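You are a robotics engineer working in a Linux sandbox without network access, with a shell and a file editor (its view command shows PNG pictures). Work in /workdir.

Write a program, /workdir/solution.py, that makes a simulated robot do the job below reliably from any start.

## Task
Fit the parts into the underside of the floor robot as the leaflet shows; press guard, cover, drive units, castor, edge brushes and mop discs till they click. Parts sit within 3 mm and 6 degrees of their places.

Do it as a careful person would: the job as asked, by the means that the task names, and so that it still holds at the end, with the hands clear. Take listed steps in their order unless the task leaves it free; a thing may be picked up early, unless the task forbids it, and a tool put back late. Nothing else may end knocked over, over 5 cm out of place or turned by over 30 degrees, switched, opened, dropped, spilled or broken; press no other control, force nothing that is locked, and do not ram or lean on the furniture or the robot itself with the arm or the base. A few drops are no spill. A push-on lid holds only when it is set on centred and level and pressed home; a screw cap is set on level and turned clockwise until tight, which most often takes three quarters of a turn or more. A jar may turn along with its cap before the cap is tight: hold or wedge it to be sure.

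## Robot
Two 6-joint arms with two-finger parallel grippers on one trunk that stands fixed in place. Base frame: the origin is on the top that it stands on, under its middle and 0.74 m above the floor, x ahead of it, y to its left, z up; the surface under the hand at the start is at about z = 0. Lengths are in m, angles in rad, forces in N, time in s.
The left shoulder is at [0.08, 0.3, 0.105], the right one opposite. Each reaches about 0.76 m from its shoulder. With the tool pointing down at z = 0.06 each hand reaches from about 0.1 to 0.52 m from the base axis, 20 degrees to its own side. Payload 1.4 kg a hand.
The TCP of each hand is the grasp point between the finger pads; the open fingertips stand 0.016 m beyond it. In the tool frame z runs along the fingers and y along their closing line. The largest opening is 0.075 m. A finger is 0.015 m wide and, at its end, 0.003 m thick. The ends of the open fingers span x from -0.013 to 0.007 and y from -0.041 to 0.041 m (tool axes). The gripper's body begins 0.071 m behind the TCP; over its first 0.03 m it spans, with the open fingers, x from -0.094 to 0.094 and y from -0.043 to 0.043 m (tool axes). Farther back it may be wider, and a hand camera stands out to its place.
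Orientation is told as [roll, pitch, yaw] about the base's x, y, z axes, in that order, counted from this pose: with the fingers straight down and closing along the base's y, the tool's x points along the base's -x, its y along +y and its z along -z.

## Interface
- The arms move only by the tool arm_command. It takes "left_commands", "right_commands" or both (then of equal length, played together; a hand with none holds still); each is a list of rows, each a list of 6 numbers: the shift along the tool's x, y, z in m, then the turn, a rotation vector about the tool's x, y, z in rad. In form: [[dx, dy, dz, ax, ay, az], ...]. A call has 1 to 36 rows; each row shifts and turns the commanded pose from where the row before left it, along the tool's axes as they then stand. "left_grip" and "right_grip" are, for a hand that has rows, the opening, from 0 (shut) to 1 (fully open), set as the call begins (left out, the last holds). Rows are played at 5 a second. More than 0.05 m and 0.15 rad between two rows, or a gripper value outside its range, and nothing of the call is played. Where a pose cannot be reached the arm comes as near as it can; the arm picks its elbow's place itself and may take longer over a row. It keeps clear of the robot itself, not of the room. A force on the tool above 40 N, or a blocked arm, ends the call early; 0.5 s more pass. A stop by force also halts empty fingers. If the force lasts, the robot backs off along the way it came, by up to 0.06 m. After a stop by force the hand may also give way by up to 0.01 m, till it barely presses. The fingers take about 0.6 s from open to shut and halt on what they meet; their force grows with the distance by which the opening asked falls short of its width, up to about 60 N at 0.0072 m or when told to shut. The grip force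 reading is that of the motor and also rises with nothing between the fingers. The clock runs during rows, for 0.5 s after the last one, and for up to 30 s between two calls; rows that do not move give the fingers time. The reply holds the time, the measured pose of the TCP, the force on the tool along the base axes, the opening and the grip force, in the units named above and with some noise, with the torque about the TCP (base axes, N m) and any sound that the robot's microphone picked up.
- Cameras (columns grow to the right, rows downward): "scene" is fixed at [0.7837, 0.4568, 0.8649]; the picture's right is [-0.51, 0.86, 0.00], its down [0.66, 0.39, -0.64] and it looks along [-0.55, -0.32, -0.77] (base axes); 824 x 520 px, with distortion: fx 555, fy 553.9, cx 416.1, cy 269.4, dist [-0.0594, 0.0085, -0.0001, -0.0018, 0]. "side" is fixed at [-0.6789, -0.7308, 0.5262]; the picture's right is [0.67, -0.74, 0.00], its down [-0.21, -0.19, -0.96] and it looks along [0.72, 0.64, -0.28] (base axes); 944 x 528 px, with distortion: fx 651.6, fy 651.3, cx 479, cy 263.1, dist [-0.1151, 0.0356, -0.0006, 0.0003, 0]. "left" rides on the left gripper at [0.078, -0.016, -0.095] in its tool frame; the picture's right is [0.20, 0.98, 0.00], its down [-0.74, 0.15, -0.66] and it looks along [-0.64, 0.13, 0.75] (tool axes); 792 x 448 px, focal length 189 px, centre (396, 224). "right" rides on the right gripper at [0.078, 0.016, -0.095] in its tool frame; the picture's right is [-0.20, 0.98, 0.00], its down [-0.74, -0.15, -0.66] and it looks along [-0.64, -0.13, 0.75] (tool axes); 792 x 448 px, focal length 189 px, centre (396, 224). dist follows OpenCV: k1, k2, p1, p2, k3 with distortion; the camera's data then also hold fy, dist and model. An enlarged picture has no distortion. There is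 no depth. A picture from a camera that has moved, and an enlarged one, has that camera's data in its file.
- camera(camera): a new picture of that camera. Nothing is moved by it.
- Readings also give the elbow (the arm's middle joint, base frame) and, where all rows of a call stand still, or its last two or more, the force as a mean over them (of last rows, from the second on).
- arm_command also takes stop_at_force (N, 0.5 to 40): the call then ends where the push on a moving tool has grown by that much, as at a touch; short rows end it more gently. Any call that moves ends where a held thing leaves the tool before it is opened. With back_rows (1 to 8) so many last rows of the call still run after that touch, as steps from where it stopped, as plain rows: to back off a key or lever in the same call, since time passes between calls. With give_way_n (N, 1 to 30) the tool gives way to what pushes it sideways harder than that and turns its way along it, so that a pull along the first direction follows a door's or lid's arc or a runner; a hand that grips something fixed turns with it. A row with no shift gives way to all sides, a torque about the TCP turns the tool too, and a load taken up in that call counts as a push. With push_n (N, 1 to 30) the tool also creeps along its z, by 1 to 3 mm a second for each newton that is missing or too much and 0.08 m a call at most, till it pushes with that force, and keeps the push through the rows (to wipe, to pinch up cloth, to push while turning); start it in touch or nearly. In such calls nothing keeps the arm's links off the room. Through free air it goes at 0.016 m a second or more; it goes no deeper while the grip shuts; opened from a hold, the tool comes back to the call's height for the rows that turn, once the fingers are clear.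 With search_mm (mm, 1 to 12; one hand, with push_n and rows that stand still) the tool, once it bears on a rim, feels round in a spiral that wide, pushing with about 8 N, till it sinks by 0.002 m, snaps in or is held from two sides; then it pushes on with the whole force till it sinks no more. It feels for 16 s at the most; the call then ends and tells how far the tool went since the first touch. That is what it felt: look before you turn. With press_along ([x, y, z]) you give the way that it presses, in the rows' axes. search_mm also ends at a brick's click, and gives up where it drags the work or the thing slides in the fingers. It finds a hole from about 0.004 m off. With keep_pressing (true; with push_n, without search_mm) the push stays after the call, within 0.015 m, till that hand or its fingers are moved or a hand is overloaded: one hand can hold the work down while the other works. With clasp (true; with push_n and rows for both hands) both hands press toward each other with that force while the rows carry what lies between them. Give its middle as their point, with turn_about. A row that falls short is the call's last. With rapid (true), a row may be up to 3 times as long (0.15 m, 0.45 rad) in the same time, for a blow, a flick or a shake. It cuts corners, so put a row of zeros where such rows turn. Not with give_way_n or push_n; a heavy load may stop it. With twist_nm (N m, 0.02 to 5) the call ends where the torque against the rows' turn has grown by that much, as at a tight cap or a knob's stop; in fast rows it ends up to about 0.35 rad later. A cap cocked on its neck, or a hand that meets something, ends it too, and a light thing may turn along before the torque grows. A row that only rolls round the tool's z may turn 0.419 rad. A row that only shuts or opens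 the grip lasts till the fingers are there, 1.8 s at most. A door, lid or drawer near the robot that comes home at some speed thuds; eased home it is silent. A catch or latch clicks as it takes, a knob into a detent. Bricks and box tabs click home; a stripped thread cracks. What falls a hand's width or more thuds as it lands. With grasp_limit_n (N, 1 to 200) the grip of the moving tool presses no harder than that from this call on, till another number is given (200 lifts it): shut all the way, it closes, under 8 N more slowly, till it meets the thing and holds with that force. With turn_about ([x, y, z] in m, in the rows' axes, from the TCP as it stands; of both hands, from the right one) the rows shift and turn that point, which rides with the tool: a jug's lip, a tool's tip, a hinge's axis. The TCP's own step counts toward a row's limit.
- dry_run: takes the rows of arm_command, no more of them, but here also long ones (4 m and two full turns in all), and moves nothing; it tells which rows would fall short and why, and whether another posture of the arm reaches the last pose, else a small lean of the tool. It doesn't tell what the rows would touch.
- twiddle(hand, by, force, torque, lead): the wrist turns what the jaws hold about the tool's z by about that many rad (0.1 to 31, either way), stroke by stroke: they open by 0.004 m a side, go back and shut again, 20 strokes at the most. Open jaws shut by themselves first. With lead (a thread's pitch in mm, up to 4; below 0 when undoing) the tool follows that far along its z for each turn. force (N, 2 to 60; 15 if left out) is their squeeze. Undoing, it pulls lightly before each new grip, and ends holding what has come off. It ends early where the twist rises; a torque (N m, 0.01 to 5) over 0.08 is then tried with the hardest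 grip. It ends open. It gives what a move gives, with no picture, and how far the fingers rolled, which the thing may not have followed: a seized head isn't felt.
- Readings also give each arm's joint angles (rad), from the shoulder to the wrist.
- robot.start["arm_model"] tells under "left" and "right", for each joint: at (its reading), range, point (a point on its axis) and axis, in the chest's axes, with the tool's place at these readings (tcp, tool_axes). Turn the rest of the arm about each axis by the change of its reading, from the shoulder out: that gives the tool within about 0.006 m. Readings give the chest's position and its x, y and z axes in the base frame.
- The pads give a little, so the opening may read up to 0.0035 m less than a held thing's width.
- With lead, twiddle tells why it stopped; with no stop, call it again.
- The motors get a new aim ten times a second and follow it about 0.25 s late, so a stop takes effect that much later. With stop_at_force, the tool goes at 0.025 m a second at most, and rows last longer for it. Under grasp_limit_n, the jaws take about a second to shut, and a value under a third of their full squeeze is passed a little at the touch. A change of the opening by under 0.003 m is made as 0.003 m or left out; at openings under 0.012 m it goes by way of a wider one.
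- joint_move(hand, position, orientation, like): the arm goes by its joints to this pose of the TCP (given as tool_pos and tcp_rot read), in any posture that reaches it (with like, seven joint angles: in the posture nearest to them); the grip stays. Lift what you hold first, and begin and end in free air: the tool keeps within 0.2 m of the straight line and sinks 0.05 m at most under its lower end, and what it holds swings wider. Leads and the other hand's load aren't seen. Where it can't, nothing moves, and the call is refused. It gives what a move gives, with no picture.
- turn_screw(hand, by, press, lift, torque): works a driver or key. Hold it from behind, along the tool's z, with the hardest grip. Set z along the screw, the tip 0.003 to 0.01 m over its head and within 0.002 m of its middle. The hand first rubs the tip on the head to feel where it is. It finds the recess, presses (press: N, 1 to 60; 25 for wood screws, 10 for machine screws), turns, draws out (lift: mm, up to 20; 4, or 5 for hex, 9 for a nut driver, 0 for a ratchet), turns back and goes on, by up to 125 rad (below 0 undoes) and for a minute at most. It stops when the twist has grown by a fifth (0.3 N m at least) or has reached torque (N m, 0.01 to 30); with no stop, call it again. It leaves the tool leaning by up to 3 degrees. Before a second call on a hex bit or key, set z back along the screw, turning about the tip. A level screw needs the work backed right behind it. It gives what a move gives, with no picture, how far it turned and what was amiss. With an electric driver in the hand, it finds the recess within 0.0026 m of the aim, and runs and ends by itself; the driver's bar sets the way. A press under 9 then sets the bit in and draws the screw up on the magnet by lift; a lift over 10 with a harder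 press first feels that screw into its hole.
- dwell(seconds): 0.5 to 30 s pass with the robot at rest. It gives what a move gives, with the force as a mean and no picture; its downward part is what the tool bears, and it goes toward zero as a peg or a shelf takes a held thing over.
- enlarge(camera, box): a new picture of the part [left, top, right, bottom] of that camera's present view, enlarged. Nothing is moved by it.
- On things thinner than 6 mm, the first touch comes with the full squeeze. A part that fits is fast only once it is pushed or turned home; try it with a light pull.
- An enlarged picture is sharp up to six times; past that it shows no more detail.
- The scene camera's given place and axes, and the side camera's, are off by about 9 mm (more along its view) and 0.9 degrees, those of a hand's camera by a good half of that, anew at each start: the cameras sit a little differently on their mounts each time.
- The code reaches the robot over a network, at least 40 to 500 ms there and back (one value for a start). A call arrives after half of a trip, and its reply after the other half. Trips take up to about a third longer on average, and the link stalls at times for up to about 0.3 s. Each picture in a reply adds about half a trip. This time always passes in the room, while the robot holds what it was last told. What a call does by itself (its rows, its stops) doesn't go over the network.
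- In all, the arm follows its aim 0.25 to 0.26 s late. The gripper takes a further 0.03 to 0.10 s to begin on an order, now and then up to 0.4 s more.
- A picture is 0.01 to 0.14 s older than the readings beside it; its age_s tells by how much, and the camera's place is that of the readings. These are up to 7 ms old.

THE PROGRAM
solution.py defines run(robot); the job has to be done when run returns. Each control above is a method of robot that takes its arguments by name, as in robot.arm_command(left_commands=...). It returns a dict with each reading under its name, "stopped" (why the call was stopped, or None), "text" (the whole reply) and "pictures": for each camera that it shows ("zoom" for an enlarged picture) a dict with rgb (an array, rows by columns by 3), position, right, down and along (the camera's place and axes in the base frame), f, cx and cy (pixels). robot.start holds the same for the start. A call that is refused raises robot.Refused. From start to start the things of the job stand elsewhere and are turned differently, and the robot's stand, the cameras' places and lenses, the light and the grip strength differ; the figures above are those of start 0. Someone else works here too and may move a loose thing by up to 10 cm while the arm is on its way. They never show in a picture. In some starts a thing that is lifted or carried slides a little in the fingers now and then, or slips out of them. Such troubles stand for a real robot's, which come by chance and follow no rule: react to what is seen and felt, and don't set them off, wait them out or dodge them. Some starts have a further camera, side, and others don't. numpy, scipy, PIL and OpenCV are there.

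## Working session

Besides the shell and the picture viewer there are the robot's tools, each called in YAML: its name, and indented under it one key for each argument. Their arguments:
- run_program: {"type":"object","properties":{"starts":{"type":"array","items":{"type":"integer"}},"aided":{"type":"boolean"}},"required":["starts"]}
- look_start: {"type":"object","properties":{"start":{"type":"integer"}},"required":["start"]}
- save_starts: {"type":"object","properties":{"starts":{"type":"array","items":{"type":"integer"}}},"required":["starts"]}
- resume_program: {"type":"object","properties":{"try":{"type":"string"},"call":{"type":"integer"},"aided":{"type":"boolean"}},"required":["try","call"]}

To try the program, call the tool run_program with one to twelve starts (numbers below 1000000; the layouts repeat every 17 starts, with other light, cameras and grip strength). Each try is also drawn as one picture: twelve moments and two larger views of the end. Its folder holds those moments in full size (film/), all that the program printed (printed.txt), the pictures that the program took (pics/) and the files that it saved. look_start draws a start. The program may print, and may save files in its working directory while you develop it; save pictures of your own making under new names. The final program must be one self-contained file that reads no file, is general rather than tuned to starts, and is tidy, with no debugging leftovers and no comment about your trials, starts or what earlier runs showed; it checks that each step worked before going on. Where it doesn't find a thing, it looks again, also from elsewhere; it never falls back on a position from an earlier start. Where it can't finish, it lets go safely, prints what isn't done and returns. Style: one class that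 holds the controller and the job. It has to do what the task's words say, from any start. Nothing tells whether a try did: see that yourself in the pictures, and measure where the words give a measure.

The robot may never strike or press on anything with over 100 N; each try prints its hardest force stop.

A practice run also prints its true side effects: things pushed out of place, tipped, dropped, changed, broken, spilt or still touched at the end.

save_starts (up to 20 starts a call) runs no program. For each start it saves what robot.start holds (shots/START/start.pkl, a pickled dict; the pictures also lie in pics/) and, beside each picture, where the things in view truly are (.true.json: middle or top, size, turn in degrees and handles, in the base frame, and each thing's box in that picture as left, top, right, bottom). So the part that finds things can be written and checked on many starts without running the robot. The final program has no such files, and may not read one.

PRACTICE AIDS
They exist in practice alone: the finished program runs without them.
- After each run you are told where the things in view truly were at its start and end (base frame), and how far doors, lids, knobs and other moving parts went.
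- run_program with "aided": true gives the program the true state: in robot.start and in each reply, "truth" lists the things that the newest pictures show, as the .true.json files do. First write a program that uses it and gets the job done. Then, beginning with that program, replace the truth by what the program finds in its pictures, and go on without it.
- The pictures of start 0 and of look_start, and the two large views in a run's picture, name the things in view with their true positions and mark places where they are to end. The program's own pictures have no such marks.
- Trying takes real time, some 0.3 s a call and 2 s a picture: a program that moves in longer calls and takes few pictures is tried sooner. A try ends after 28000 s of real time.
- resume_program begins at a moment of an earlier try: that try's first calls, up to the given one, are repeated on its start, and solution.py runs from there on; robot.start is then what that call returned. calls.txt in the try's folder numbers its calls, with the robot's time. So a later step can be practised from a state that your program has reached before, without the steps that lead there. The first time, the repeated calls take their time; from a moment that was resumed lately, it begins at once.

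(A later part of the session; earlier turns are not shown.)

```bash
cd /workdir; cat dev/src/f_parts.py dev/src/j_plan.py
```

```text
# ---------------------------------------------------------------- the parts and how they are held

LYING, CROSSWISE = spin(np.pi / 2, X_AXIS), [spin(-np.pi / 2)]
PINCH = 10 * MM


def grip_of(tool, width, leeway=8 * MM, cost=0.0, seats=False, snug=None):
    """A tool pose in a part's axes. snug: what becomes of it as the jaws square the part.

    leeway: the room on either side of the part between the open fingers. seats: whether it serves to fit the part.
    """
    opening = min(width + 2 * leeway, FULL_OPENING)
    return Record(pose=tool, snug=tool if snug is None else snug, width=width, opening=opening, seats=seats,
                  cost=cost + 0.4 * (opening - width < 6 * MM))


def grips(width, height, leans, frames=(np.eye(4),), seats=True):
    """Grips that pinch a part at a height (in mm) along the y of each frame, leaning about that line."""
    out = []
    for lean, frame in product(np.radians(leans), frames):
        rise = max(0.0, 6 * np.cos(lean) + 5.5 * abs(np.sin(lean)) - 6) if abs(lean) < 0.6 else 0.0
        tool = shift(z=(height + rise) * MM) @ frame @ pose(TOOL_DOWN) @ spin(lean, Y_AXIS) @ shift(z=-PINCH)
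        out.append(grip_of(tool, width * MM, seats=seats))
    return out


def rough_grips(kind, up):
    """Arrays of grips that take a part askew, off centre or another way across."""
    size, count = kind.model.high - kind.model.low, 12 if kind.round else 4
    frames = np.concatenate([spin(np.arange(count) * 2 * np.pi / count), [LYING, inverse(LYING)]])
    widths = np.abs(frames[:, :3, 1]) @ size
    widths[:count] = size[0] if kind.round else widths[:count]
    which, lean, roll, skew, offset, rise = np.array(list(product(
        np.flatnonzero(widths < 72 * MM), range(0, 360, 10), (0, 5, -5, 10, -10, 20, -20, 30, -30),
        (0, 12, -12, 24, -24), (0,) if kind.round else (0, 0.3, -0.3, 0.6, -0.6), (MM, 4 * MM)))).T
    frames, widths = frames[which.astype(int), :3, :3], widths[which.astype(int)].round(4)
    points = np.where(which[:, None] < count, carry(kind.grips[0].pose, PINCH * Z_AXIS), kind.model.centre)
    points = points + frames[:, :, 0] * size * offset[:, None] / 2 + np.outer(rise, up)
    poses, snug = (pose(frames @ TOOL_DOWN @ Rotation.from_euler("YXZ", angles, degrees=True).as_matrix(), points)
                   @ shift(z=-PINCH) for angles in (np.c_[lean, roll, skew], np.outer(lean, X_AXIS)))
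    pads = [points + poses[:, :3, 1] * side * widths[:, None] / 2 for side in (1, -1)]
    keep = np.max([np.min([distance(pad, body) for body in kind.bulks], 0) for pad in pads], 0) < MM
    costs = 2.0 + (roll / 25) ** 2 + (skew / 20) ** 2 + 2 * offset ** 2 + 30 * rise
    return Record(poses=poses[keep], snug=snug[keep], widths=widths[keep], costs=costs[keep])


def part_kind(name, model, bulks, holds, seats, mouth, turns=2, clicks=False, lying=None, span=5, sketch=None):
    """seats: (x, y, z) of the part's foot on the deck. mouth: the height over the deck at which it enters.

    turns: how many ways round it fits. lying: the turn that lays it on its side.
    span: the opening of the fingertips that press on its top. sketch: a simpler model to search with.
    """
    ways = np.array(list(product(np.linspace(-1, 1, 5), (-1.0, 0.0, 1.0), (-1.0, 1.0))))
    rims = np.c_[unit(ways[:, :2]), ways[:, 2]]
    corners = np.concatenate([carry(b.pose, b.half * (rims if b.rounded else ways)) for b in bulks])
    seats = [shift(*np.multiply(seat, MM)) for seat in seats]
    sides = [np.eye(4)] + [spin(np.pi)] * (turns == 1) + [lying] * (lying is not None)
    return Record(name=name, model=model, sketch=sketch or model, bulks=bulks, grips=holds, corners=corners,
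                  seats=seats, mouth=mouth * MM - seats[0][2, 3], turns=turns, round=turns > 2, clicks=clicks,
                  lying=lying, sides=sides, span=span * MM, height=model.high[2],
                  release=max(0.0, 2 * MM - carry(seats[0] @ holds[0].pose, FINGERTIPS)[:, 2].min()))


def part_kinds():
    """The kinds of parts in the order of the leaflet."""
    slight = (0, 10, -10, 20, -20, 30, -30)
    steep = [sign * lean for lean in (40, 45, 50, 70, 90, 110) for sign in (1, -1)]
    pair = (1, -1)
    return [
        part_kind("brush roller", roller_shape(), [bulk(148, 33, 0, 31)], grips(31, 16.5, slight, spin([0, np.pi])),
                  [(0, -2, -14)], 0, turns=1, sketch=roller_shape(vanes=False)),
        part_kind("roller guard", frame_shape((165.9, 49), (124.45, 35), 13.05, GREY, 0.0), [bulk(166, 49, 0, 13)],
                  grips(49, 9.5, slight), [(0, -2, 0)], 8, clicks=True, span=39),
        part_kind("battery", shape(block(70.4, 36.6, 0, 32, NAVY, bevel=1.0)), [bulk(71, 37, 0, 32)],
                  grips(37, 21, slight), [(0, 68, -24)], 0, span=15),
        part_kind("battery cover", shape(block(79.7, 45.75, 0, 11.95, SLATE, bevel=0.5)), [bulk(80, 46, 0, 12)],
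                  grips(46, 9, slight), [(0, 68, 0)], 8, clicks=True, span=20),
        part_kind("drive unit", drive_shape(), [bulk(29, 71, 0, 34), bulk(18, 44, 34, 53)],
                  grips(29, 22, slight, CROSSWISE) + grips(71, 21, steep, seats=False)
                  + grips(52.5, 26, (70, 90, 110, -70, -90, -110), [LYING], seats=False),
                  [(108 * side, -4, -24) for side in pair], 0, clicks=True, lying=ALONG_X),
        part_kind("castor", castor_shape(), [drum(14.5, 0, 46)],
                  grips(29, 22, slight, CROSSWISE) + grips(29, 22, steep, CROSSWISE, seats=False),
                  [(0, 116, -24)], 0, turns=24, clicks=True, lying=LYING),
        part_kind("dust box", frame_shape((65.7, 51.7), (60.95, 46.75), 33.6, CLEAR, 0.2, CLEAR), [bulk(66, 52, 0, 34)],
                  grips(52, 23, slight), [(0, -80, -24)], 0, span=46.5),
        part_kind("filter", frame_shape((58.7, 44.6), (51.8, 37.3), 18.5, ORANGE, 1.1, WHITE), [bulk(59, 45, 0, 19)],
                  grips(45, 15, slight), [(0, -80, 0)], 10, span=38),
        part_kind("edge brush", brush_shape(), [drum(12, 0, 22), drum(36, 0, 6)], grips(24, 16, slight),
                  [(84 * side, 83, 0) for side in pair], 10.5, turns=24, clicks=True),
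        part_kind("mop disc", mop_shape(), [drum(28.5, 0, 21)], grips(57, 13, slight),
                  [(69 * side, -82, 0) for side in pair], 10, turns=24, clicks=True)]


DECK_BULKS = [drum(140, -62, 0)] + [drum(r, 0, 12, side * x, y) for side in (1, -1)
                                    for r, x, y in ((8, 69, -82), (5, 84, 83))]
STAND_BULKS = [drum(52, 0, 42), drum(42, 0, 105), drum(27, 0, 900)] + [
    body for y in (300, -300) for body in (drum(42, 0, 70, 60, y), drum(55, 65, 155, 60, y), bulk(76, 204, 0, 5, 60, y))]


def spins(kind):
    return spin(np.arange(kind.turns) * 2 * np.pi / kind.turns)


def resting(kind, side, yaws):
    """The part on one of its sides at several yaws, with its middle over the origin and its foot at height 0."""
    return spin(yaws) @ shift(*-carry(side, kind.model.centre)[:2], -carry(side, kind.model.corners)[:, 2].min()) @ side


def end_for_end(kind, place):
    """The other pose, if any, in which a part that lies so would look much the same."""
    if kind.turns > 1 and tilt_of(place) < 0.8:
        return []
    axis = np.eye(3)[np.abs(place[2, :3]).argmax()] if not kind.round else unit(place[2, :3] * [1, 1, 0])
    return [place @ shift(z=17 * MM) @ spin(np.pi, axis) @ shift(z=-17 * MM)]


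def overlap(one, other):
    """Whether two things, each with a kind and a pose, take up the same space."""
    middle = one.kind.model.centre
    core = middle + np.multiply.outer([0.0, 0.3, 0.6], one.kind.corners[:30] - middle).reshape(-1, 3)
    return distance(carry(one.pose, core), placed(other.kind.bulks, other.pose)[0]).min() < 0


def yaw_of(place):
    return np.arctan2(place[1, 0], place[0, 0])


def level(place, height):
    """The same place and yaw, lying flat at a height."""
    return shift(place[0, 3], place[1, 3], height) @ spin(yaw_of(place))


def tilt_of(place):
    return np.arccos(np.clip(place[..., 2, 2], -1, 1))


def raised(poses, height):
    return shift(z=height) @ poses


def upward(tool):
    """The direction nearest to straight up in which open fingers slide off what is between them."""
    return unit(Z_AXIS - tool[..., 2, 1:2] * tool[..., :3, 1])


def carrying(costs, ends):
    """The least cost of the carries that link the given places with each place, and with each grip of each arm.

    costs: of each hold, by arm, place, way round and grip. Each hold costs a half on top of that.
    """
    lying = np.where(np.isin(np.arange(costs.shape[1]), ends), 0.0, np.inf)[:, None, None]
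    best = costs.min(2, keepdims=True) + 0.5
    for _ in range(6):
        held = (best + lying).min(1, keepdims=True)
        lying = np.minimum(lying, (best + held).min((0, 3))[..., None])
    return lying, held

    # -------------------------------------------------------- planning

    def rested(self, part):
        """The pose of a loose part, put right by what it lies on."""
        model, place = part.kind.model, part.pose
        levels = self.ground(carry(place, part.kind.corners))
        if np.ptp(levels) == 0:
            up = place[:3, :3] @ unit(place[2, :3] * (np.abs(place[2, :3]) > 0.14))
            place = nudge(place, np.r_[0, 0, 0, cross(up, Z_AXIS)], model.centre)
        sinks = carry(place, model.corners)[:, 2].min() - levels
        sink = sinks[np.abs(sinks).argmin()]
        return raised(place, -sink) if abs(sink) < 7 * MM else part.pose

    def stands(self, part):
        """Free level places where the part can be set down to be taken anew."""
        kind = part.kind
        stances = resting(kind, np.eye(4), np.arange(0, 2 * np.pi / kind.turns - 0.01, np.pi / 9))
        if kind.lying is not None and tilt_of(part.pose) > 0.8:
            stances = np.concatenate([stances, resting(kind, kind.lying, np.arange(12) * np.pi / 6)])
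        spots = np.array(list(product(np.arange(0.12, 0.49, 0.03), np.arange(-0.48, 0.49, 0.04), [0])))
        places = (pose(position=spots)[:, None] @ stances).reshape(-1, 4, 4)
        beyond = (np.abs(carry(inverse(self.board), carry(places, kind.corners))[..., :2]) - BOARD_HALF).max(-1)
        on_board = beyond.max(1) < -8 * MM
        places[on_board, 2, 3] += BOARD_HEIGHT
        places = places[on_board | (beyond.min(1) > 15 * MM) & (np.abs(places[:, 1, 3]) < 0.38)]
        things = [body for body in self.obstacles(without=part) if body.half[0] < 0.3]
        corners = carry(places, np.vstack([kind.corners, (kind.corners + kind.model.centre) / 2]))
        corners[..., 2] = 20 * MM
        return places[clearances(corners, 0.0, things).min(1) >= 20 * MM]

    def hold_costs(self, arm, tools, spare):
        """How awkward these tool poses are; infinite where they leave the joints less than spare."""
        costs = np.full(tools.shape[:-2], np.inf)
        likely = (tools[..., 2, 2] < -0.5) & (norm(carry(tools, WRIST) - [0.06, 0.3 * arm.side, 0.105]) < 0.61)
        if likely.any():
            tools = tools[likely]
            slack = np.minimum(*(solve(arm, raised(tools, height))[1] for height in (0, HOVER)))
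            slack -= np.broadcast_to(spare, costs.shape)[likely]
            lean = np.arccos(-np.clip(tools[:, 2, 2], -1, 1))
            strain = 0.4 * np.exp(-np.abs(slack) / 0.06) + 0.6 * np.exp(-np.abs(slack) / 0.025)
            costs[likely] = np.where(slack > 0, 1.2 * lean ** 2 + strain, np.inf)
            for tool in (tool for hand, tool in self.mishaps if hand is arm):
                costs[likely] += 0.7 * np.exp(-np.sum(((tools - tool) * [2.5, 2.5, 2.5, 30]) ** 2, (1, 2)))
        return costs

    def cramp(self, arm, tools, openings, bulks, wanted=2.0):
        """What the lack of room costs at tool poses and on the way up; infinite where the hand does not fit.

        openings: the least and the widest for each pose. wanted: the room (mm) that the fingers should have.
        """
        q = solve(arm, pose(position=np.multiply.outer([0, 0, 0.4, 1], HOVER * upward(tools))) @ tools)[0]
        bulks = bulks + arm_bulks(self.other(arm), self.other(arm).rest)
        balls = arm_balls(arm, q, np.reshape(openings, (2, -1))[[0, 1, 1, 0]])
        gaps = clearances(*balls, bulks, 16 * MM).min(0) / MM
        fingers, body = (part.min(-1) for part in np.split(gaps, [2 * len(FINGER_BALLS)], -1))
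        crowding = np.maximum(0.0, 12 - base_gap(arm, q[0]) / MM)
        costs = 0.3 * np.maximum(0.0, wanted - fingers) + 0.05 * (16 - body) + 0.02 * crowding ** 2
        lack = np.maximum(0.0, -np.minimum(fingers + 1, body - 4))
        return np.where(lack < 4, costs + lack + np.minimum(lack, 1.0), np.inf)

    def last_resorts(self, part):
        """The best few rough grips that an arm can take on the part as it lies."""
        rough, out = rough_grips(part.kind, part.pose[2, :3]), []
        tools = part.pose @ rough.poses
        for arm in self.arms:
            costs = self.hold_costs(arm, tools, 0.04) + rough.costs
            for width in np.unique(rough.widths[np.isfinite(costs)]):
                best = np.flatnonzero(np.isfinite(costs) & (rough.widths == width))
                best = best[np.argsort(costs[best])[:2500]]
                wide = min(width + 24 * MM, FULL_OPENING)
                extra = np.maximum(self.cramp(arm, tools[best], (width, width), self.obstacles(without=part), 5.0),
                                   self.cramp(arm, tools[best], (wide, wide), self.obstacles(), 5.0))
                for k in np.argsort(costs[best] + extra)[:min(3, np.isfinite(extra).sum())]:
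                    cost = rough.costs[best[k]] + extra[k]
                    out.append(grip_of(rough.poses[best[k]], width, 12 * MM, cost, snug=rough.snug[best[k]]))
        return out

    def first_carry(self, part, seats, stands, grips, holder):
        """The first of the fewest, easiest carries that bring the part to one of the seats, if any."""
        kind, bulks = part.kind, self.obstacles(without=part)
        places = np.array([part.pose, *(raised(self.deck @ seat, kind.release) for seat in seats), *stands])
        seat_rows = np.arange(1, 1 + len(seats))
        holds = spins(kind)[:, None] @ np.array([grip.pose for grip in grips])
        spare = np.where(np.arange(len(places)) > len(seats), 0.08, 0.03)
        costs = np.concatenate([[self.hold_costs(arm, places[some, None, None] @ holds, spare[some, None, None])
                                 for arm in self.arms]
                                for some in np.array_split(np.arange(len(places)), len(places) // 200 + 1)], 1)
        costs += [grip.cost for grip in grips]
        costs[:, seat_rows] = np.where([grip.seats for grip in grips], 1.5 * costs[:, seat_rows], np.inf)
        openings = np.tile([(grip.width, grip.opening - 4 * MM) for grip in grips], (len(places), 1, 1))
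        openings[seat_rows, :, 1] = np.minimum(openings[seat_rows, :, 0] + 6 * MM, FULL_OPENING)
        checked, batch = np.zeros(costs.shape, bool), 40
        if holder is not None:
            costs[:, 0], checked[:, 0] = np.inf, True
            costs[int(holder is self.arms[1]), 0, 0, -1] = 0.0
        while True:
            (lain, held), (to_lie, to_hold) = carrying(costs, [0]), carrying(costs, seat_rows)
            totals = costs + 0.5 + np.minimum(lain + to_hold, held + to_lie)
            if np.isinf(totals.min()):
                return None
            if checked[totals < totals.min() + 1e-6].all():
                break
            for number, arm in enumerate(self.arms):
                fresh = np.flatnonzero(~checked[number] & (totals[number] < totals.min() + batch / 400))
                fresh = fresh[np.argsort(totals[number].flat[fresh])[:batch]]
                place, way, grip = np.unravel_index(fresh, costs.shape[1:])
                if len(fresh):
                    checked[number, place, way, grip] = True
                    costs[number, place, way, grip] += self.cramp(
                        arm, places[place] @ holds[way, grip], openings[place, grip].T, bulks)
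            batch = min(2 * batch, 2000)
        number, taken, grip = np.unravel_index((costs + to_hold)[:, 0].argmin(), costs[:, 0].shape)
        place, way = np.unravel_index((costs + to_lie)[number, :, :, grip].argmin(), costs.shape[1:3])
        return Record(part=part, arm=self.arms[number], grip=grips[grip], total=totals.min(),
                      start=part.pose @ spins(kind)[taken], way=spins(kind)[way], stand=places[place],
                      seat=seats[place - 1] if place in seat_rows else None)

    def plan(self, part, seats, holder, held):
        """The next carry of a part, if any: straight to a seat, else by way of a stand, else in a rough grip."""
        grips = part.kind.grips + list(held)
        move = self.first_carry(part, seats, (), grips, holder)
        if move is None or move.total > 2.3:
            stands = self.stands(part)
            move = self.first_carry(part, seats, stands, grips, holder)
            if holder is None and (move is None or move.total > 4.5):
                move = self.first_carry(part, seats, stands, grips + self.last_resorts(part), holder)
        return move

    def best_move(self, parts, seats, holder=None, held=()):
        """The easiest next carry of any of the parts."""
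        moves = [self.plan(part, seats, holder, held) for part in parts]
        return min(filter(None, moves), key=lambda move: move.total, default=None)

    def plan_press(self, part, seat):
        """The arm, its tool pose on the deck and the point of the tool that press on a part's top."""
        kind, options = part.kind, []
        turns = (seat @ spins(kind)[:, None] @ np.array([g.pose for g in kind.grips if g.seats])).reshape(-1, 4, 4)
        tips = np.outer(np.tanh(-turns[:, 2, 0] / 0.1), [5 * MM, 0, 0]) + [0, 0, 16 * MM]
        tools = pose(turns[:, :3, :3], carry(seat, [0, 0, kind.height])) @ pose(position=-tips)
        for arm in self.arms:
            slack = np.minimum(*(solve(arm, raised(self.deck @ tools, height))[1] for height in (0, HOVER)))
            costs = np.arccos(np.clip(-tools[:, 2, 2], -1, 1)) + np.exp(-slack / 0.08) + 0.2 * (norm(arm.q - arm.rest) < 0.15)
            options += [(cost, arm, tool, tip) for cost, tool, tip, spare in zip(costs, tools, tips, slack) if spare > 0.02]
        bulks = self.obstacles(without=part)
        for _, arm, tool, tip in sorted(options, key=lambda option: option[0]):
            if self.cramp(arm, self.deck @ tool[None], (kind.span, kind.span), bulks)[0] < 2:
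                return arm, tool, tip
        raise RuntimeError(f"no arm can press on the {kind.name}")
```

```bash
cd /workdir; cat dev/src/i_search.py dev/src/c_models.py
```

```text
    # -------------------------------------------------------- searching

    def ground(self, spots):
        """The height of the table, the board or the floor robot under each spot."""
        on_board = (np.abs(carry(inverse(self.board), spots)[:, :2]) < BOARD_HALF).all(1)
        on_deck = norm((spots - self.deck[:3, 3])[:, :2]) < 0.137
        return np.where(on_deck, DECK_HEIGHT, on_board * BOARD_HEIGHT)

    def uneven(self, kind, place):
        """Whether a part that lies there may well lie tilted."""
        middle = kind.model.centre
        levels = self.ground(carry(place, middle + 1.2 * (kind.corners - middle)))
        return np.ptp(levels) > 0 or levels[0] == DECK_HEIGHT

    def patch_spots(self, middle, with_deck):
        """The spots of a square patch where a missing part may lie."""
        spots = middle + np.mgrid[-15:16, -15:16, 0:1].reshape(3, -1).T * 8 * MM
        spots[:, 2] = self.ground(spots)
        free = clearances(spots + [0, 0, 11 * MM], 0.0, self.obstacles()) > 3 * MM
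        return spots[free & (with_deck | (spots[:, 2] < DECK_HEIGHT))]

    def patch_views(self, spots, tried):
        """Two views of the spots, if possible by the hand on their side."""
        views = []
        for arm in self.arms[::1 if spots[:, 1].mean() > 0 else -1]:
            for _ in range(2 - len(views)):
                with suppress(RuntimeError):
                    view = self.view_from_elsewhere(arm, spots[::len(spots) // 40 + 1] + [0, 0, 0.02], 0.27, tried)
                    views.append(self.covered(view))
                    views[-1].blockers.append((self.deck_model.hulls, self.deck))
        return views

    def examine(self, start, views):
        """The fit of a kind of part to the views, near a pose at which it may lie."""
        kind = start.kind
        tilt, height = (0.16, 6 * MM) if self.uneven(kind, start.pose) else (0.03, 2 * MM)
        covariance = np.diag([5 * MM, 5 * MM, height, tilt, tilt, 0.12]) ** 2
        guess = anneal(kind.sketch, start.pose, covariance, views)
        if guess.score < 0.4:
            return Record(kind=kind, pose=guess.pose, quality=0.0)
        place = refine(kind.model, guess.pose, views, np.linalg.inv(covariance), (6, 4, 3), start.pose).pose
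        places = [place] + end_for_end(kind, place)
        fits = [[verify(kind.model, each, view) for view in views] for each in places]
        best = np.argmax([sum(found.merit for found in each) for each in fits])
        return Record(kind=kind, pose=places[best], quality=np.mean([found.quality for found in fits[best]]))

    def recognise(self, spots, views, missing, finds):
        """Adds to finds the fits of the missing parts to the likeliest places among the spots."""
        def sure():
            return [find for _, find in self.allot(missing, finds) if find.quality > SURE]

        def wanted(kind):
            return sum(part.kind is kind for part in missing) > sum(find.kind is kind for find in sure())

        tried, known = [], None
        while known != len(sure()):
            known, starts = len(sure()), []
            taken = [body for find in sure() for body in placed(find.kind.bulks, find.pose)]
            spots = spots[clearances(spots + [0, 0, 11 * MM], 0.0, taken) > 6 * MM]
            for kind, side in [(kind, side) for kind in self.kinds for side in kind.sides if wanted(kind)]:
                count = 36 if abs(side[2, 2]) < 0.5 else 1 if kind.round else 18
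                stances = resting(kind, side, np.arange(count) * np.pi / 18)
                starts += [Record(kind=kind, pose=start, score=score) for start, score in
                           prospects(kind.sketch, stances, spots, views, 4 * MM, 2 + len(kind.seats)) if score > 0.08]
            for start in sorted(starts, key=lambda start: -start.score):
                new = not any(other.kind is start.kind and np.allclose(other.pose, start.pose) for other in tried)
                if new and wanted(start.kind) and not any(overlap(start, find) for find in sure()):
                    tried.append(start)
                    finds.append(self.examine(start, views))

    def allot(self, missing, finds):
        """Pairs of a missing part and the best find of its kind that nothing else lies on."""
        pairs, taken = [], [part for part in self.parts if part.pose is not None and part.seat is None]
        for find in sorted(finds, key=lambda find: -find.quality):
            vacant = [part for part in missing if part.kind is find.kind and all(part is not other for other, _ in pairs)]
            fitted = [part for part in self.parts if part.kind is find.kind and part.seat is not None]
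            if vacant and find.quality > SEEN and not any(overlap(find, other) for other in taken + fitted):
                pairs.append((vacant[0], find))
                taken.append(find)
        return pairs

    def confirm(self, find, tried):
        """Settles a doubtful find by a closer look."""
        find.quality = 0.0
        for arm in self.arms[::1 if find.pose[1, 3] > 0 else -1]:
            with suppress(RuntimeError):
                view = self.covered(self.view_from_elsewhere(arm, carry(find.pose, find.kind.corners), 0.2, tried))
                view.blockers.append((self.deck_model.hulls, self.deck))
                found = locate(find.kind.model, find.pose, np.diag([3 * MM] * 3 + [0.05] * 3) ** 2, [view])
                self.trace("confirm", view, find.kind.model, found, find.pose)
                if found.quality > 0.38 and found.edge > 0.65:
                    find.pose, find.quality = found.pose, max(found.quality, SURE + 0.01)
                return

    def search(self):
        """Looks over the table, patch by patch and twice if need be, until no part is missing."""
        missing = [part for part in self.parts if part.pose is None]
        lasts = [part.last[:3, 3] * [1, 1, 0] for part in missing if part.last is not None]
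        middles = sorted(lasts + self.patches(), key=lambda middle: min([norm(middle - last) for last in lasts], default=0))
        tried, finds = [], []
        for number, middle in enumerate(lasts + 2 * middles):
            spots = self.patch_spots(middle, bool(lasts))
            views = self.patch_views(spots, tried) if len(spots) > 30 else []
            if views:
                self.recognise(spots, views, missing, finds)
            self.trace("patch", number, middle.round(2), len(views), [(f.kind.name[:9], round(float(f.quality), 2)) for _, f in self.allot(missing, finds)])
            while True:
                pairs = self.allot(missing, finds)
                doubtful = [find for _, find in pairs if find.quality <= SURE]
                if not doubtful or (len(pairs) < len(missing) and number < len(middles)):
                    break
                self.confirm(doubtful[-1], tried)
            if len(pairs) == len(missing):
                break
        for part, find in pairs:
            part.pose, part.last = find.pose, None
            self.trace("found", part.kind.name, (part.pose[:3, 3] * 1e3).round(), round(np.degrees(tilt_of(part.pose))), round(find.quality, 2))
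        for part in missing:
            if part.pose is None:
                raise RuntimeError(f"a {part.kind.name} was not found")

    def patches(self):
        """The middles of the patches around the board, the likeliest first."""
        middles = np.array(list(product(np.arange(-0.6, 0.61, 0.24), np.arange(-0.44, 0.45, 0.22), [0])))
        middles = middles[np.argsort(norm((np.abs(middles) - [0.28, 0, 0]) * [1, 0.9, 1]) + 0.1 * middles[:, 1])]
        middles = carry(self.board, middles)
        return [m for m in middles if min(norm(m[:2] - [0.06, y]) for y in (0.3, -0.3)) < 0.66 and m[0] > -0.15]


# ---------------------------------------------------------------- the things of the job

ALONG_X, LEANING = spin(np.pi / 2, Y_AXIS), spin(np.radians(66), X_AXIS)
DECK_HEIGHT, BOARD_HEIGHT, BOARD_HALF = 74 * MM, 12 * MM, np.array([0.39, 0.16])
POCKETS = {"battery": [(71.65, 37.7, 0, 68)], "roller": [(148.7, 33.75, 0, -2)],
           "dust box": [(66.9, 52.95, 0, -80)], "drive unit": [(29.65, 71.6, x, -4) for x in (108, -108)]}


def deck_shape():
    """The floor robot's underside; x runs along the roller bay and y toward the castor."""
    pieces = [wire(oblong(length, width, 0, x, y), step=1)
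              for pockets in POCKETS.values() for length, width, x, y in pockets]
    pieces.append(wire(circle(14.78, 0, 0, 116), step=1))
    for side in (1, -1):
        pieces += [wire(circle(2.9, 0.1, side * 127 * np.cos(a), 127 * np.sin(a), 10), step=-1)
                   for a in np.radians([64, 22, -25, -75])]
        pieces += [wire(oblong(12.15, 14.1, 0.1, side * 32, 111), step=-1),
                   lathe([(7.6, 0), (7.6, 9.7)], [NONE, WHITE, WHITE], side * 69, -82, 16),
                   lathe([(5.0, 0), (5.0, 9.4)], NONE, side * 84, 83, 10)]
    return shape(*pieces, lathe([(136.55, -18.8), (136.55, -1.05), (135.85, -0.05)],
                                [WHITE, NONE, NONE, NONE], sides=96, spacing=9),
                 patch([circle(r, sides=24) for r in (45, 90, 115, 130)], SLATE),
                 patch(circle(152, -62, sides=48), GREEN))


def disc_shape():
    return shape(wire(circle(136, sides=72), step=1), patch([circle(r, sides=24) for r in (45, 90, 115, 128)], SLATE))


def board_shape():
    return shape(wire(oblong(774, 314, 12), spacing=8),
                 patch([oblong(x, y, 12) for x in (400, 560, 750) for y in (60, 180, 295)], GREEN))


def leaflet_shape():
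    """The leaning sheet; its foot runs along x and it leans toward y."""
    return shape(solid([carry(LEANING, oblong(420, 290, z, y=145)) for z in (-2, 0)], WHITE, spacing=10))


def roller_shape(vanes=True):
    pieces = [block(12, 32.55, 0, 21.9, GREY, x=x, bevel=1.5, spacing=2.0) for x in (67.9, -67.9)]
    core = [(11.8, -62), (11.8, 62)] if vanes else [(13.5, x) for x in (-62, -31, 0, 31, 62)]
    pieces.append(lathe(core, [NONE] + [ORANGE] * (len(core) - 1) + [NONE], sides=16,
                        place=shift(z=16.2) @ ALONG_X, edges=not vanes))
    for number, half in product(range(-2, 3), (-1, 1)) if vanes else ():
        stations = np.sort(half * np.linspace(0, 59.1, 4))
        angles = np.radians(54.6 + 60 * number - 33.8 * np.abs(stations) / 59.1)
        rings = [carry(shift(z=16.2) @ spin(-a, X_AXIS) @ ALONG_X, oblong(4.3, 3.2, x, x=-13))
                 for x, a in zip(stations, angles)]
        pieces.append(solid(rings, BLACK if number % 2 else WHITE, spacing=10, opaque=False))
    return shape(*pieces)


def frame_shape(outer, inner, height, paint, bevel, inside=NONE):
    """A body whose top is a rim around an opening."""
    body = block(*outer, 0, height, [NONE, paint, NONE], bevel=bevel)
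    rim = wire(oblong(*np.add(outer, inner) / 2, height), spacing=10)["points"] / MM
    middle = [oblong(*np.multiply(inner, share), height - 1) for share in (0.25, 0.5, 0.75)]
    return shape(body, wire(oblong(*inner, height)), patch(rim, paint),
                 *([patch(middle, inside)] if inside else []))


def drive_shape():
    axle = shift(z=29) @ ALONG_X
    hubs = [piece for side in (1, -1) for piece in (
        wire(carry(axle, circle(15.1, side * 9.1)), side * X_AXIS),
        patch([(side * 9.1, y, 38) for y in (-8, -3, 3, 8)], WHITE, side * X_AXIS),
        patch([(side * 9.1, 19 * np.sin(a), 29 + 19 * np.cos(a)) for a in np.linspace(-1.1, 1.1, 7)],
              BLACK, side * X_AXIS))]
    return shape(block(28.8, 70.7, 0, 33.8, GREY, bevel=1.3), *hubs,
                 lathe([(23.5, -9), (23.5, 9)], [NONE, BLACK, NONE], place=axle, edges=False))


def castor_shape():
    return shape(lathe([(13.05, 0), (14.45, 1.4), (14.45, 33.3), (13.45, 34.3)], BLACK),
                 lathe([(11.6, 34.3), (10.9, 39.45), (8.5, 43.5), (4.7, 45.8), (0.5, 46.5)], WHITE))


def brush_shape():
    return shape(lathe([(12.1, 0), (12.1, 20.1), (10.05, 22.1)], ORANGE, spacing=2.0))


def mop_shape():
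    return shape(lathe([(28.1, 0.5), (28.6, 11.9), (28.6, 17.9), (25.6, 20.9)], [WHITE, WHITE, SKY, SKY, SKY]))


def hand_shape(opening):
    """What the hand's own camera sees of the fingers and their rail, a little oversize."""
    def section(side, z, back, thickness):
        return oblong(6.5 - back, thickness + 2.5, z, (6.5 + back) / 2, side * (opening / MM + thickness) / 2)

    stations = [(-100, -75, 27), (-48, -64, 27), (-12, -30, 8.5), (17.5, -5, 2.5)]
    return shape(block(100, 130, -110, -60, BLACK, x=-44), *(
        solid([section(side, *station) for station in part], BLACK, edges=False)
        for side in (1, -1) for part in (stations[:3], stations[2:])))
```

```bash
cd /workdir; cat dev/src/d_vision.py dev/src/b_shapes.py
```

```text
# ---------------------------------------------------------------- pictures

# Log red/green, log blue/green and log brightness of each paint, less those of the green board.
PAINT_MEANS = np.array([(0, 0, 0), (0.82, -0.37, 0.05), (-0.36, 0.7, -0.05), (-0.16, 0.45, 0.16),
                        (0.15, 0.18, 0.1), (0.175, 0.19, -0.17), (0.18, 0.15, -0.78), (0.19, 0.12, 0.5),
                        (0, 0, -0.1), (0.105, 0.135, 0.02)], np.float32)
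PAINT_SIGMAS = np.array([(99, 99, 99), (0.16, 0.24, 0.5), (0.27, 0.2, 0.6), (0.09, 0.07, 0.33),
                         (0.04, 0.04, 0.45), (0.035, 0.03, 0.28), (0.055, 0.05, 0.36), (0.04, 0.035, 0.42),
                         (0.035, 0.035, 0.35), (0.04, 0.05, 0.22)], np.float32)
TINT_AXES = np.array([(1, 0, 1 / 3), (-1, -1, 1 / 3), (0, 1, 1 / 3)], np.float32)


def tint(colours):
    return np.log(colours.astype(np.float32) + 8) @ TINT_AXES


def likeness(tints, paints):
    return (1 + np.sum(((tints - PAINT_MEANS[paints]) / PAINT_SIGMAS[paints]) ** 2, -1) / 12) ** -3


def board_tint(pictures):
    """The tint of the green board in one camera's pictures, or None if it does not show."""
    tints = np.concatenate([tint(cv2.blur(p["rgb"], (5, 5))[::4, ::4]).reshape(-1, 3) for p in pictures])
    green = tints[(tints[:, 0] + tints[:, 1] < -0.24) & (tints[:, :2] < -0.02).all(1)]
    return np.median(green, 0) if len(green) > 200 else None


def camera_pose(picture):
    axes = np.stack([picture["right"], picture["down"], picture["along"]], 1)
    return pose(Rotation.from_matrix(axes).as_matrix(), picture["position"])


def make_view(picture, place, blockers=(), balance=None):
    """A picture taken from place. blockers: (hulls, pose) pairs that stand in front of things."""
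    return Record(image=cv2.GaussianBlur(picture["rgb"], (0, 0), 0.7), pose=place, f=picture["f"],
                  middle=np.array([picture["cx"], picture["cy"]]) - 0.5, blockers=list(blockers),
                  balance=balance, cache={})


def altered(view, **changes):
    return Record(**{**vars(view), **changes})


def pixels(view, local):
    """Pixels of points in the camera's axes, and which of them lie in the picture."""
    spots = local[..., :2] / np.maximum(local[..., 2:], 0.01) * view.f + view.middle
    height, width = view.image.shape[:2]
    inside = (spots > 3).all(-1) & (spots[..., 0] < width - 4) & (spots[..., 1] < height - 4)
    return spots, inside & (local[..., 2] > 0.02)


def blocked(view, points):
    out = np.zeros(len(points), bool)
    for hulls, place in view.blockers:
        out |= hidden(points, view.pose[:3, 3], hulls, place)
    return out


def visible_edges(model, place, view, most=400):
    edges = outline(model, carry(inverse(place), view.pose[:3, 3]))
    world = carry(place, edges.points)
    keep = np.flatnonzero(pixels(view, carry(inverse(view.pose), world))[1])
    keep = keep[~blocked(view, world[keep])]
    keep = keep[np.linspace(0, len(keep) - 1, min(most, len(keep))).astype(int)]
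    return Record(**{key: value[keep] for key, value in vars(edges).items()})


def edge_lines(view, relative, edges):
    """Edge points in the camera's axes, their pixels and their normals in the picture."""
    local = carry(relative, edges.points)
    way = edges.tangents @ np.swapaxes(relative[..., :3, :3], -1, -2)
    way = unit(way[..., :2] * local[..., 2:] - local[..., :2] * way[..., 2:])
    return local, pixels(view, local)[0], way[..., ::-1] * [-1, 1]


def edge_candidates(view, spots, normals, edges, reach):
    """Offsets and strengths of the brightness steps along each edge point's normal."""
    steps = np.arange(-reach - 3, reach + 4)
    line = spots[:, None] + steps[:, None] * normals[:, None]
    aside = (normals[:, ::-1] * [1.5, -1.5])[:, None]
    profile = sum(cv2.remap(view.image, (line + k * aside).astype(np.float32), None, cv2.INTER_LINEAR,
                            borderMode=cv2.BORDER_REPLICATE).astype(np.float32) for k in (-1, 0, 1)) / 3
    change = profile[:, 3:-1] - profile[:, 1:-3]
    size = norm(change)
    before, here, after = size[:, :-2], size[:, 1:-1], size[:, 2:]
    strength = here / (norm(profile[:, 3:-3]) + 25)
    peak = (here >= before) & (here > after) & (strength > 0.04)
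    peak &= change[:, 1:-1].sum(2) * edges.step[:, None] >= 0
    offsets = steps[3:-3] + 0.5 * (before - after) / np.minimum(before - 2 * here + after, -1e-6)
    strength = np.where(peak, np.minimum(strength / 0.2, 1.0), 0.0)
    if view.balance is not None:
        for side, colours in enumerate((profile[:, :-6], profile[:, 6:])):
            strength *= 0.2 + 0.8 * likeness(tint(colours) - view.balance, edges.paints[:, side, None])
    return np.where(peak, offsets, 0.0), strength


def match_edges(view, place, edges, blur, pivot):
    """For each edge point: how far its edge is off (pixels), how sure, and the Jacobian."""
    relative = inverse(view.pose) @ place
    local, spots, normals = edge_lines(view, relative, edges)
    offsets, strength = edge_candidates(view, spots, normals, edges, int(2.5 * blur + 2))
    chance = strength * np.exp(-0.5 * (offsets / blur) ** 2)
    rows, best = np.arange(len(spots)), chance.argmax(1)
    slope = np.c_[normals, -np.sum(normals * local[:, :2], 1) / local[:, 2]] * view.f / local[:, 2:]
    slope = slope @ view.pose[:3, :3].T
    lever = (edges.points - pivot) @ place[:3, :3].T
    return offsets[rows, best], chance[rows, best] / (chance.sum(1) + 0.1), np.c_[slope, cross(lever, slope)]


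def refine(model, place, views, prior, blurs=(4, 3, 2, 1.5, 1, 1), anchor=None):
    """Fits the model's edges to the views. prior: information about the step from anchor."""
    anchor = place if anchor is None else anchor
    found = Record(pose=place, support=0.0, count=0, information=prior)
    for stage, blur in enumerate(blurs):
        if stage % 3 == 0:
            seen = [(view, edges) for view in views
                    for edges in [visible_edges(model, found.pose, view)] if len(edges.points) > 5]
        if not seen:
            break
        weights = np.concatenate([edges.weight for _, edges in seen])
        for _ in range(2):
            offset, sure, jacobian = map(np.concatenate, zip(*(
                match_edges(view, found.pose, edges, blur, model.centre) for view, edges in seen)))
            scaled = jacobian.T * (sure * weights / (2.0 * blur ** 2))
            information = scaled @ jacobian + prior
            step = np.linalg.solve(information, scaled @ offset + prior @ gap(found.pose, anchor, model.centre))
            found = Record(pose=nudge(found.pose, step, model.centre), count=len(sure),
                           support=np.average(sure, weights=weights), information=information)
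    return found


def view_tints(view):
    if "tints" not in view.cache:
        view.cache["tints"] = tint(cv2.GaussianBlur(view.image, (0, 0), 1.2)) - view.balance
    return view.cache["tints"]


def edge_distances(view):
    """For eight directions, each pixel's distance to the nearest edge that faces that way."""
    if "distances" not in view.cache:
        smooth = cv2.GaussianBlur(np.log(view.image.astype(np.float32) + 20), (0, 0), 0.9)
        dx, dy = cv2.Sobel(smooth, -1, 1, 0), cv2.Sobel(smooth, -1, 0, 1)
        xx, yy, xy = (np.einsum("ijk,ijk->ij", a, b) for a, b in ((dx, dx), (dy, dy), (dx, dy)))
        angle, size = 0.5 * np.arctan2(2 * xy, xx - yy), 1000 * np.sqrt(np.hypot(xx - yy, 2 * xy))
        thin = cv2.Canny(*((size * f(angle)).astype(np.int16) for f in (np.cos, np.sin)), 170, 300, L2gradient=True)
        sector = np.where(thin > 0, np.floor(angle * 8 / np.pi).astype(np.int8) % 8, -1)
        away = [cv2.distanceTransform(((sector != k) & (sector != (k - 1) % 8)).astype(np.uint8), cv2.DIST_L2, 3)
                for k in range(8)]
        view.cache["distances"] = (3 * np.minimum(away, 85)).astype(np.uint8)
    return view.cache["distances"]


def visible_skin(model, place, view, most=80):
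    eye = carry(inverse(place), view.pose[:3, 3])
    keep = np.flatnonzero(np.sum(unit(eye - model.skin) * model.skin_normals, 1) > 0.2)
    keep = keep[np.linspace(0, len(keep) - 1, min(most, len(keep))).astype(int)]
    keep = keep[~hidden(model.skin[keep], eye, model.hulls) & ~blocked(view, carry(place, model.skin[keep]))]
    return model.skin[keep], model.skin_paints[keep]


def rate_colours(model, middle, poses, views, most=80, fussy=False):
    """How well the colours in the views bear out poses that lie around middle. fussy: each paint has to show."""
    total, count = np.zeros((2, len(poses), len(PAINT_MEANS)))
    for view in views:
        points, paints = visible_skin(model, middle, view, most)
        spots, inside = pixels(view, carry((inverse(view.pose) @ poses).astype(np.float32), points))
        x, y = np.moveaxis(np.rint(spots * inside[..., None]).astype(int), -1, 0)
        which = np.eye(len(PAINT_MEANS))[paints]
        total += (likeness(view_tints(view)[y, x], paints) * inside) @ which
        count += inside @ which
    worst = np.sqrt(((total + 1) / (count + 1)).min(1)) if fussy else 1.0
    return worst * total.sum(1) / (0.7 * count.sum(1) + 0.3 * count.sum(1).max() + 4)


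def rate_edges(model, middle, poses, views, blur):
    """How well the edges in the views bear them out, to within blur (m)."""
    total, count = np.zeros((2, len(poses)))
    for view in views:
        edges = visible_edges(model, middle, view, 120)
        local, spots, normals = edge_lines(view, (inverse(view.pose) @ poses).astype(np.float32), edges)
        inside = pixels(view, local)[1]
        x, y = np.moveaxis(np.rint(spots * inside[..., None]).astype(int), -1, 0)
        sector = np.rint(np.arctan2(normals[..., 1], normals[..., 0]) * 8 / np.pi).astype(int) % 8
        off = edge_distances(view)[sector, y, x] / 3 / (1 + blur * view.f / np.maximum(local[..., 2], 0.02))
        total += (np.exp(-0.5 * off ** 2) * inside) @ edges.weight
        count += inside @ edges.weight
    return total / (0.7 * count + 0.3 * count.max() + 4)


def rate(model, middle, poses, views, blur):
    return rate_colours(model, middle, poses, views), rate_edges(model, middle, poses, views, blur)


def prospects(model, stances, spots, views, blur, count):
    """The best few poses, apart from each other, out of all stances at all spots, with their ratings."""
    if not len(spots):
        return []
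    views = [altered(view, blockers=[]) for view in views]
    middle, places = shift(*spots.mean(0)), pose(position=spots)
    colours = np.max([rate_colours(model, middle @ stance, places @ stance, views, 30, fussy=True)
                      for stance in stances[::len(stances) // 10 + 1]], 0)
    places = places[np.argsort(-colours)[:200]] if colours.max() > 0.1 else places[:0]
    found = []
    if len(places):
        scores = np.array([np.prod(rate(model, middle @ stance, places @ stance, views, blur), 0) for stance in stances])
        for _ in range(count):
            stance, place = np.unravel_index(scores.argmax(), scores.shape)
            found.append((places[place] @ stances[stance], scores[stance, place]))
            alike = norm(gap(stances[stance], stances)[:, 3:]) < 0.5
            scores[np.ix_(alike, norm(places[:, :3, 3] - places[place, :3, 3]) < 0.025)] = 0.0
    return found


def anneal(model, start, covariance, views, rounds=6, count=160):
    """The best pose that a shrinking random search around start comes upon, and its rating."""
    random = np.random.default_rng(0)
    scale = np.r_[1, 1, 1, [0.6 * model.radius] * 3]
    precision = np.linalg.inv(covariance)
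    mean, spread_now = np.zeros(6), covariance
    for _ in range(rounds):
        steps = mean + np.vstack([np.zeros(6), random.multivariate_normal(np.zeros(6), spread_now, count)])
        blur = max(0.3 * norm(np.sqrt(np.diag(spread_now)) * scale), 0.7 * MM)
        poses = nudge(start, steps, model.centre)
        score = np.mean(rate(model, poses[0], poses, views, blur), 0)
        order = np.argsort(0.003 * np.sum(steps @ precision * steps, 1) - score)[:count // 12]
        mean = np.average(steps[order], 0, np.arange(len(order), 0, -1) ** 2)
        spread_now = 0.7 * np.cov(steps[order].T) + 0.15 * spread_now
    return Record(pose=poses[order[0]], score=score[order[0]])


def locate(model, start, covariance, views, coarse=True):
    """Search, then edge fit. quality joins the colour and edge ratings; merit leans more on the edges."""
    guess = anneal(model, start, covariance, views).pose if coarse else start
    found = refine(model, guess, views, np.linalg.inv(covariance), (6, 4, 3, 2, 1.5, 1, 1), start)
    found.colour, found.edge = (float(r[0]) for r in rate(model, found.pose, found.pose[None], views, 0.4 * MM))
    found.quality = np.sqrt(found.colour) * found.edge
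    found.merit = found.quality * found.edge
    return found


def verify(model, place, view):
    """The fit to a view of a pose that is nearly right, if at all."""
    return locate(model, place, np.diag([2 * MM] * 3 + [0.025] * 3) ** 2, [view], coarse=False)


# ---------------------------------------------------------------- shapes (built in mm, kept in m)

NONE, ORANGE, NAVY, SKY, GREY, SLATE, BLACK, WHITE, GREEN, CLEAR = range(10)


def spread(starts, ends, spacing):
    """Evenly spaced points on segments, and the segment of each."""
    counts = np.maximum(1, np.round(norm(ends - starts) / spacing)).astype(int)
    which = np.repeat(np.arange(len(counts)), counts)
    share = np.concatenate([(np.arange(n) + 0.7) / (n + 0.4) for n in counts])
    return starts[which] + share[:, None] * (ends - starts)[which], which


def wire(corners, facing=Z_AXIS, step=0, closed=True, spacing=3.0):
    """Edges drawn on a surface. step: 1 if the inside is darker, -1 if it is lighter."""
    corners = np.asarray(corners, float)
    starts, ends = (corners, np.roll(corners, -1, 0)) if closed else (corners[:-1], corners[1:])
    points, which = spread(starts, ends, spacing)
    count = len(points)
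    return dict(points=points * MM, tangents=unit(ends - starts)[which],
                normals=np.tile(facing, (count, 2, 1)), paints=np.full((count, 2), NONE),
                crease=np.ones(count, bool), bevel=np.zeros(count), step=np.full(count, step))


def patch(points, paint, facing=Z_AXIS):
    """Surface points of a known colour."""
    points = np.asarray(points, float).reshape(-1, 3)
    return dict(skin=points * MM, skin_normals=np.broadcast_to(facing, points.shape),
                skin_paints=np.full(len(points), paint))


def solid(rings, paints, bevel=0.0, spacing=3.0, edges=True, opaque=True):
    """A convex body over rings of corners. paints: of its bottom, each band and its top."""
    rings = np.asarray(rings, float)
    levels, sides = rings.shape[:2]
    paints = np.broadcast_to(paints, levels + 1)
    ahead = np.roll(rings, -1, 1)
    bands = unit(cross(ahead[1:] - rings[:-1], rings[1:] - ahead[:-1]))
    up = unit(cross(rings[0], ahead[0]).sum(0))
    faces = np.concatenate([np.tile(-up, (1, sides, 1)), bands, np.tile(up, (1, sides, 1))])
    colours = np.repeat(paints[:, None], sides, 1)
    starts = np.concatenate([rings, rings[:-1]]).reshape(-1, 3)
    ends = np.concatenate([ahead, rings[1:]]).reshape(-1, 3)
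    normals = np.stack([np.concatenate([faces[1:], np.roll(bands, 1, 1)]),
                        np.concatenate([faces[:-1], bands])], 2).reshape(-1, 2, 3)
    pairs = np.stack([np.concatenate([colours[1:], colours[1:-1]]),
                      np.concatenate([colours[:-1], colours[1:-1]])], 2).reshape(-1, 2)
    crease = (np.sum(normals[:, 0] * normals[:, 1], 1) < 0.85) | (pairs[:, 0] != pairs[:, 1])
    points, which = spread(starts, ends, spacing)
    planes = np.concatenate([[-up], bands.reshape(-1, 3), [up]])
    through = np.concatenate([rings[:1, 0], rings[:-1].reshape(-1, 3), rings[-1:, 0]])
    piece = dict(corners=rings.reshape(-1, 3) * MM)
    if opaque:
        piece["hull"] = planes, np.sum(planes * through, 1) * MM, piece["corners"]
    if edges:
        piece.update(points=(points - bevel * normals[which].sum(1)) * MM,
                     tangents=unit(ends - starts)[which], normals=normals[which],
                     paints=pairs[which], crease=crease[which],
                     bevel=np.full(len(which), bevel * MM), step=np.zeros(len(which), int))
    hubs = np.repeat(rings.mean(1)[:, None], sides, 1)
    lower, upper = np.concatenate([hubs[:1], rings]), np.concatenate([rings, hubs[-1:]])
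    shares = (0.15, 0.38, 0.62, 0.85) if sides == 4 else (0.3, 0.7)
    skin = np.stack([(1 - a) * strip + a * np.roll(strip, -1, 1)
                     for b in shares for strip in [(1 - b) * lower + b * upper]
                     for a in (shares if sides == 4 else (0.5,))])
    wide = (norm(upper - lower) > 3.0) & (colours != NONE)
    wide &= (np.arange(sides) % max(1, sides // 16) == 0)
    piece.update(skin=skin[:, wide].reshape(-1, 3) * MM,
                 skin_normals=np.tile(faces[wide], (len(skin), 1)),
                 skin_paints=np.tile(colours[wide], len(skin)))
    return piece


def oblong(length, width, z=0.0, x=0.0, y=0.0):
    return np.array([(1, 1, 0), (-1, 1, 0), (-1, -1, 0), (1, -1, 0)]) * [length / 2, width / 2, 0] + [x, y, z]


def circle(radius, z=0.0, x=0.0, y=0.0, sides=36):
    angles = np.arange(sides) * 2 * np.pi / sides
    return np.stack([x + radius * np.cos(angles), y + radius * np.sin(angles), np.full(sides, z)], 1)


def block(length, width, low, high, paints, x=0.0, y=0.0, **options):
    return solid([oblong(length, width, z, x, y) for z in (low, high)], paints, **options)


def lathe(profile, paints, x=0.0, y=0.0, sides=36, place=np.eye(4), **options):
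    """A turned body from (radius, height) pairs; place (in mm) sets its axis."""
    return solid([carry(place, circle(r, z, x, y, sides)) for r, z in profile], paints, **options)


def shape(*pieces):
    """One model out of solids, wires and patches."""
    empty = {**wire(oblong(1, 1)), **patch(np.zeros(3), NONE), "corners": np.zeros((0, 3))}
    model = Record(**{key: np.concatenate([value[:0]] + [p[key] for p in pieces if key in p])
                      for key, value in empty.items()})
    model.hulls = [p["hull"] for p in pieces if "hull" in p]
    owners = np.where(["hull" in p for p in pieces], np.cumsum(["hull" in p for p in pieces]) - 1, -1)
    model.owners = np.repeat(owners, [len(p.get("points", ())) for p in pieces])
    cloud = np.concatenate([model.corners, model.points])
    model.low, model.high = cloud.min(0), cloud.max(0)
    model.centre = (model.low + model.high) / 2
    model.radius = norm(cloud - model.centre).max()
    return model


def hidden(points, eye, hulls, place=np.eye(4), owners=-1):
    """Which points a viewer at eye cannot see because of convex bodies that stand at place."""
    back = inverse(place)
    points, eye = carry(back, points), carry(back, eye)
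    out = np.zeros(len(points), bool)
    sight = unit(eye - points)
    for number, (planes, offsets, corners) in enumerate(hulls):
        middle = corners.mean(0)
        near = norm(cross(middle - points, sight)) < norm(corners - middle).max()
        near = np.flatnonzero(near & (owners != number))
        if len(near):
            room = offsets - 0.25 * MM - points[near] @ planes.T
            rate = sight[near] @ planes.T
            reach = room / np.where(np.abs(rate) < 1e-9, 1e-9, rate)
            enter = np.where(rate <= -1e-9, reach, 0.0).max(1)
            leave = np.where(rate > -1e-9, reach, np.inf).min(1)
            out[near] |= enter < np.minimum(leave, norm(eye - points[near]))
    return out


def outline(model, eye):
    """The model's edge points that show from eye, with the colour on either side."""
    sight = eye - model.points
    front = np.einsum("nkj,nj->nk", model.normals, sight) > 0
    rim = front[:, 0] ^ front[:, 1]
    index = np.flatnonzero(rim | (model.crease & front[:, 0]))
    rim, bisector = rim[index], unit(model.normals[index].sum(1))
    outward = unit(cross(model.tangents[index], sight[index]))
    outward *= np.sign(np.sum(outward * bisector, 1))[:, None]
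    points = model.points[index] + model.bevel[index, None] * np.where(rim[:, None], outward, bisector)
    paints = np.where(front[index], model.paints[index], NONE)
    weight = np.where(~rim & (model.bevel[index] > 0), 0.3, 1.0)
    keep = ~hidden(points, eye, model.hulls, owners=model.owners[index])
    return Record(points=points[keep], tangents=model.tangents[index][keep], paints=paints[keep],
                  weight=weight[keep], step=model.step[index][keep], rim=rim[keep],
                  outward=outward[keep], index=index[keep])
```

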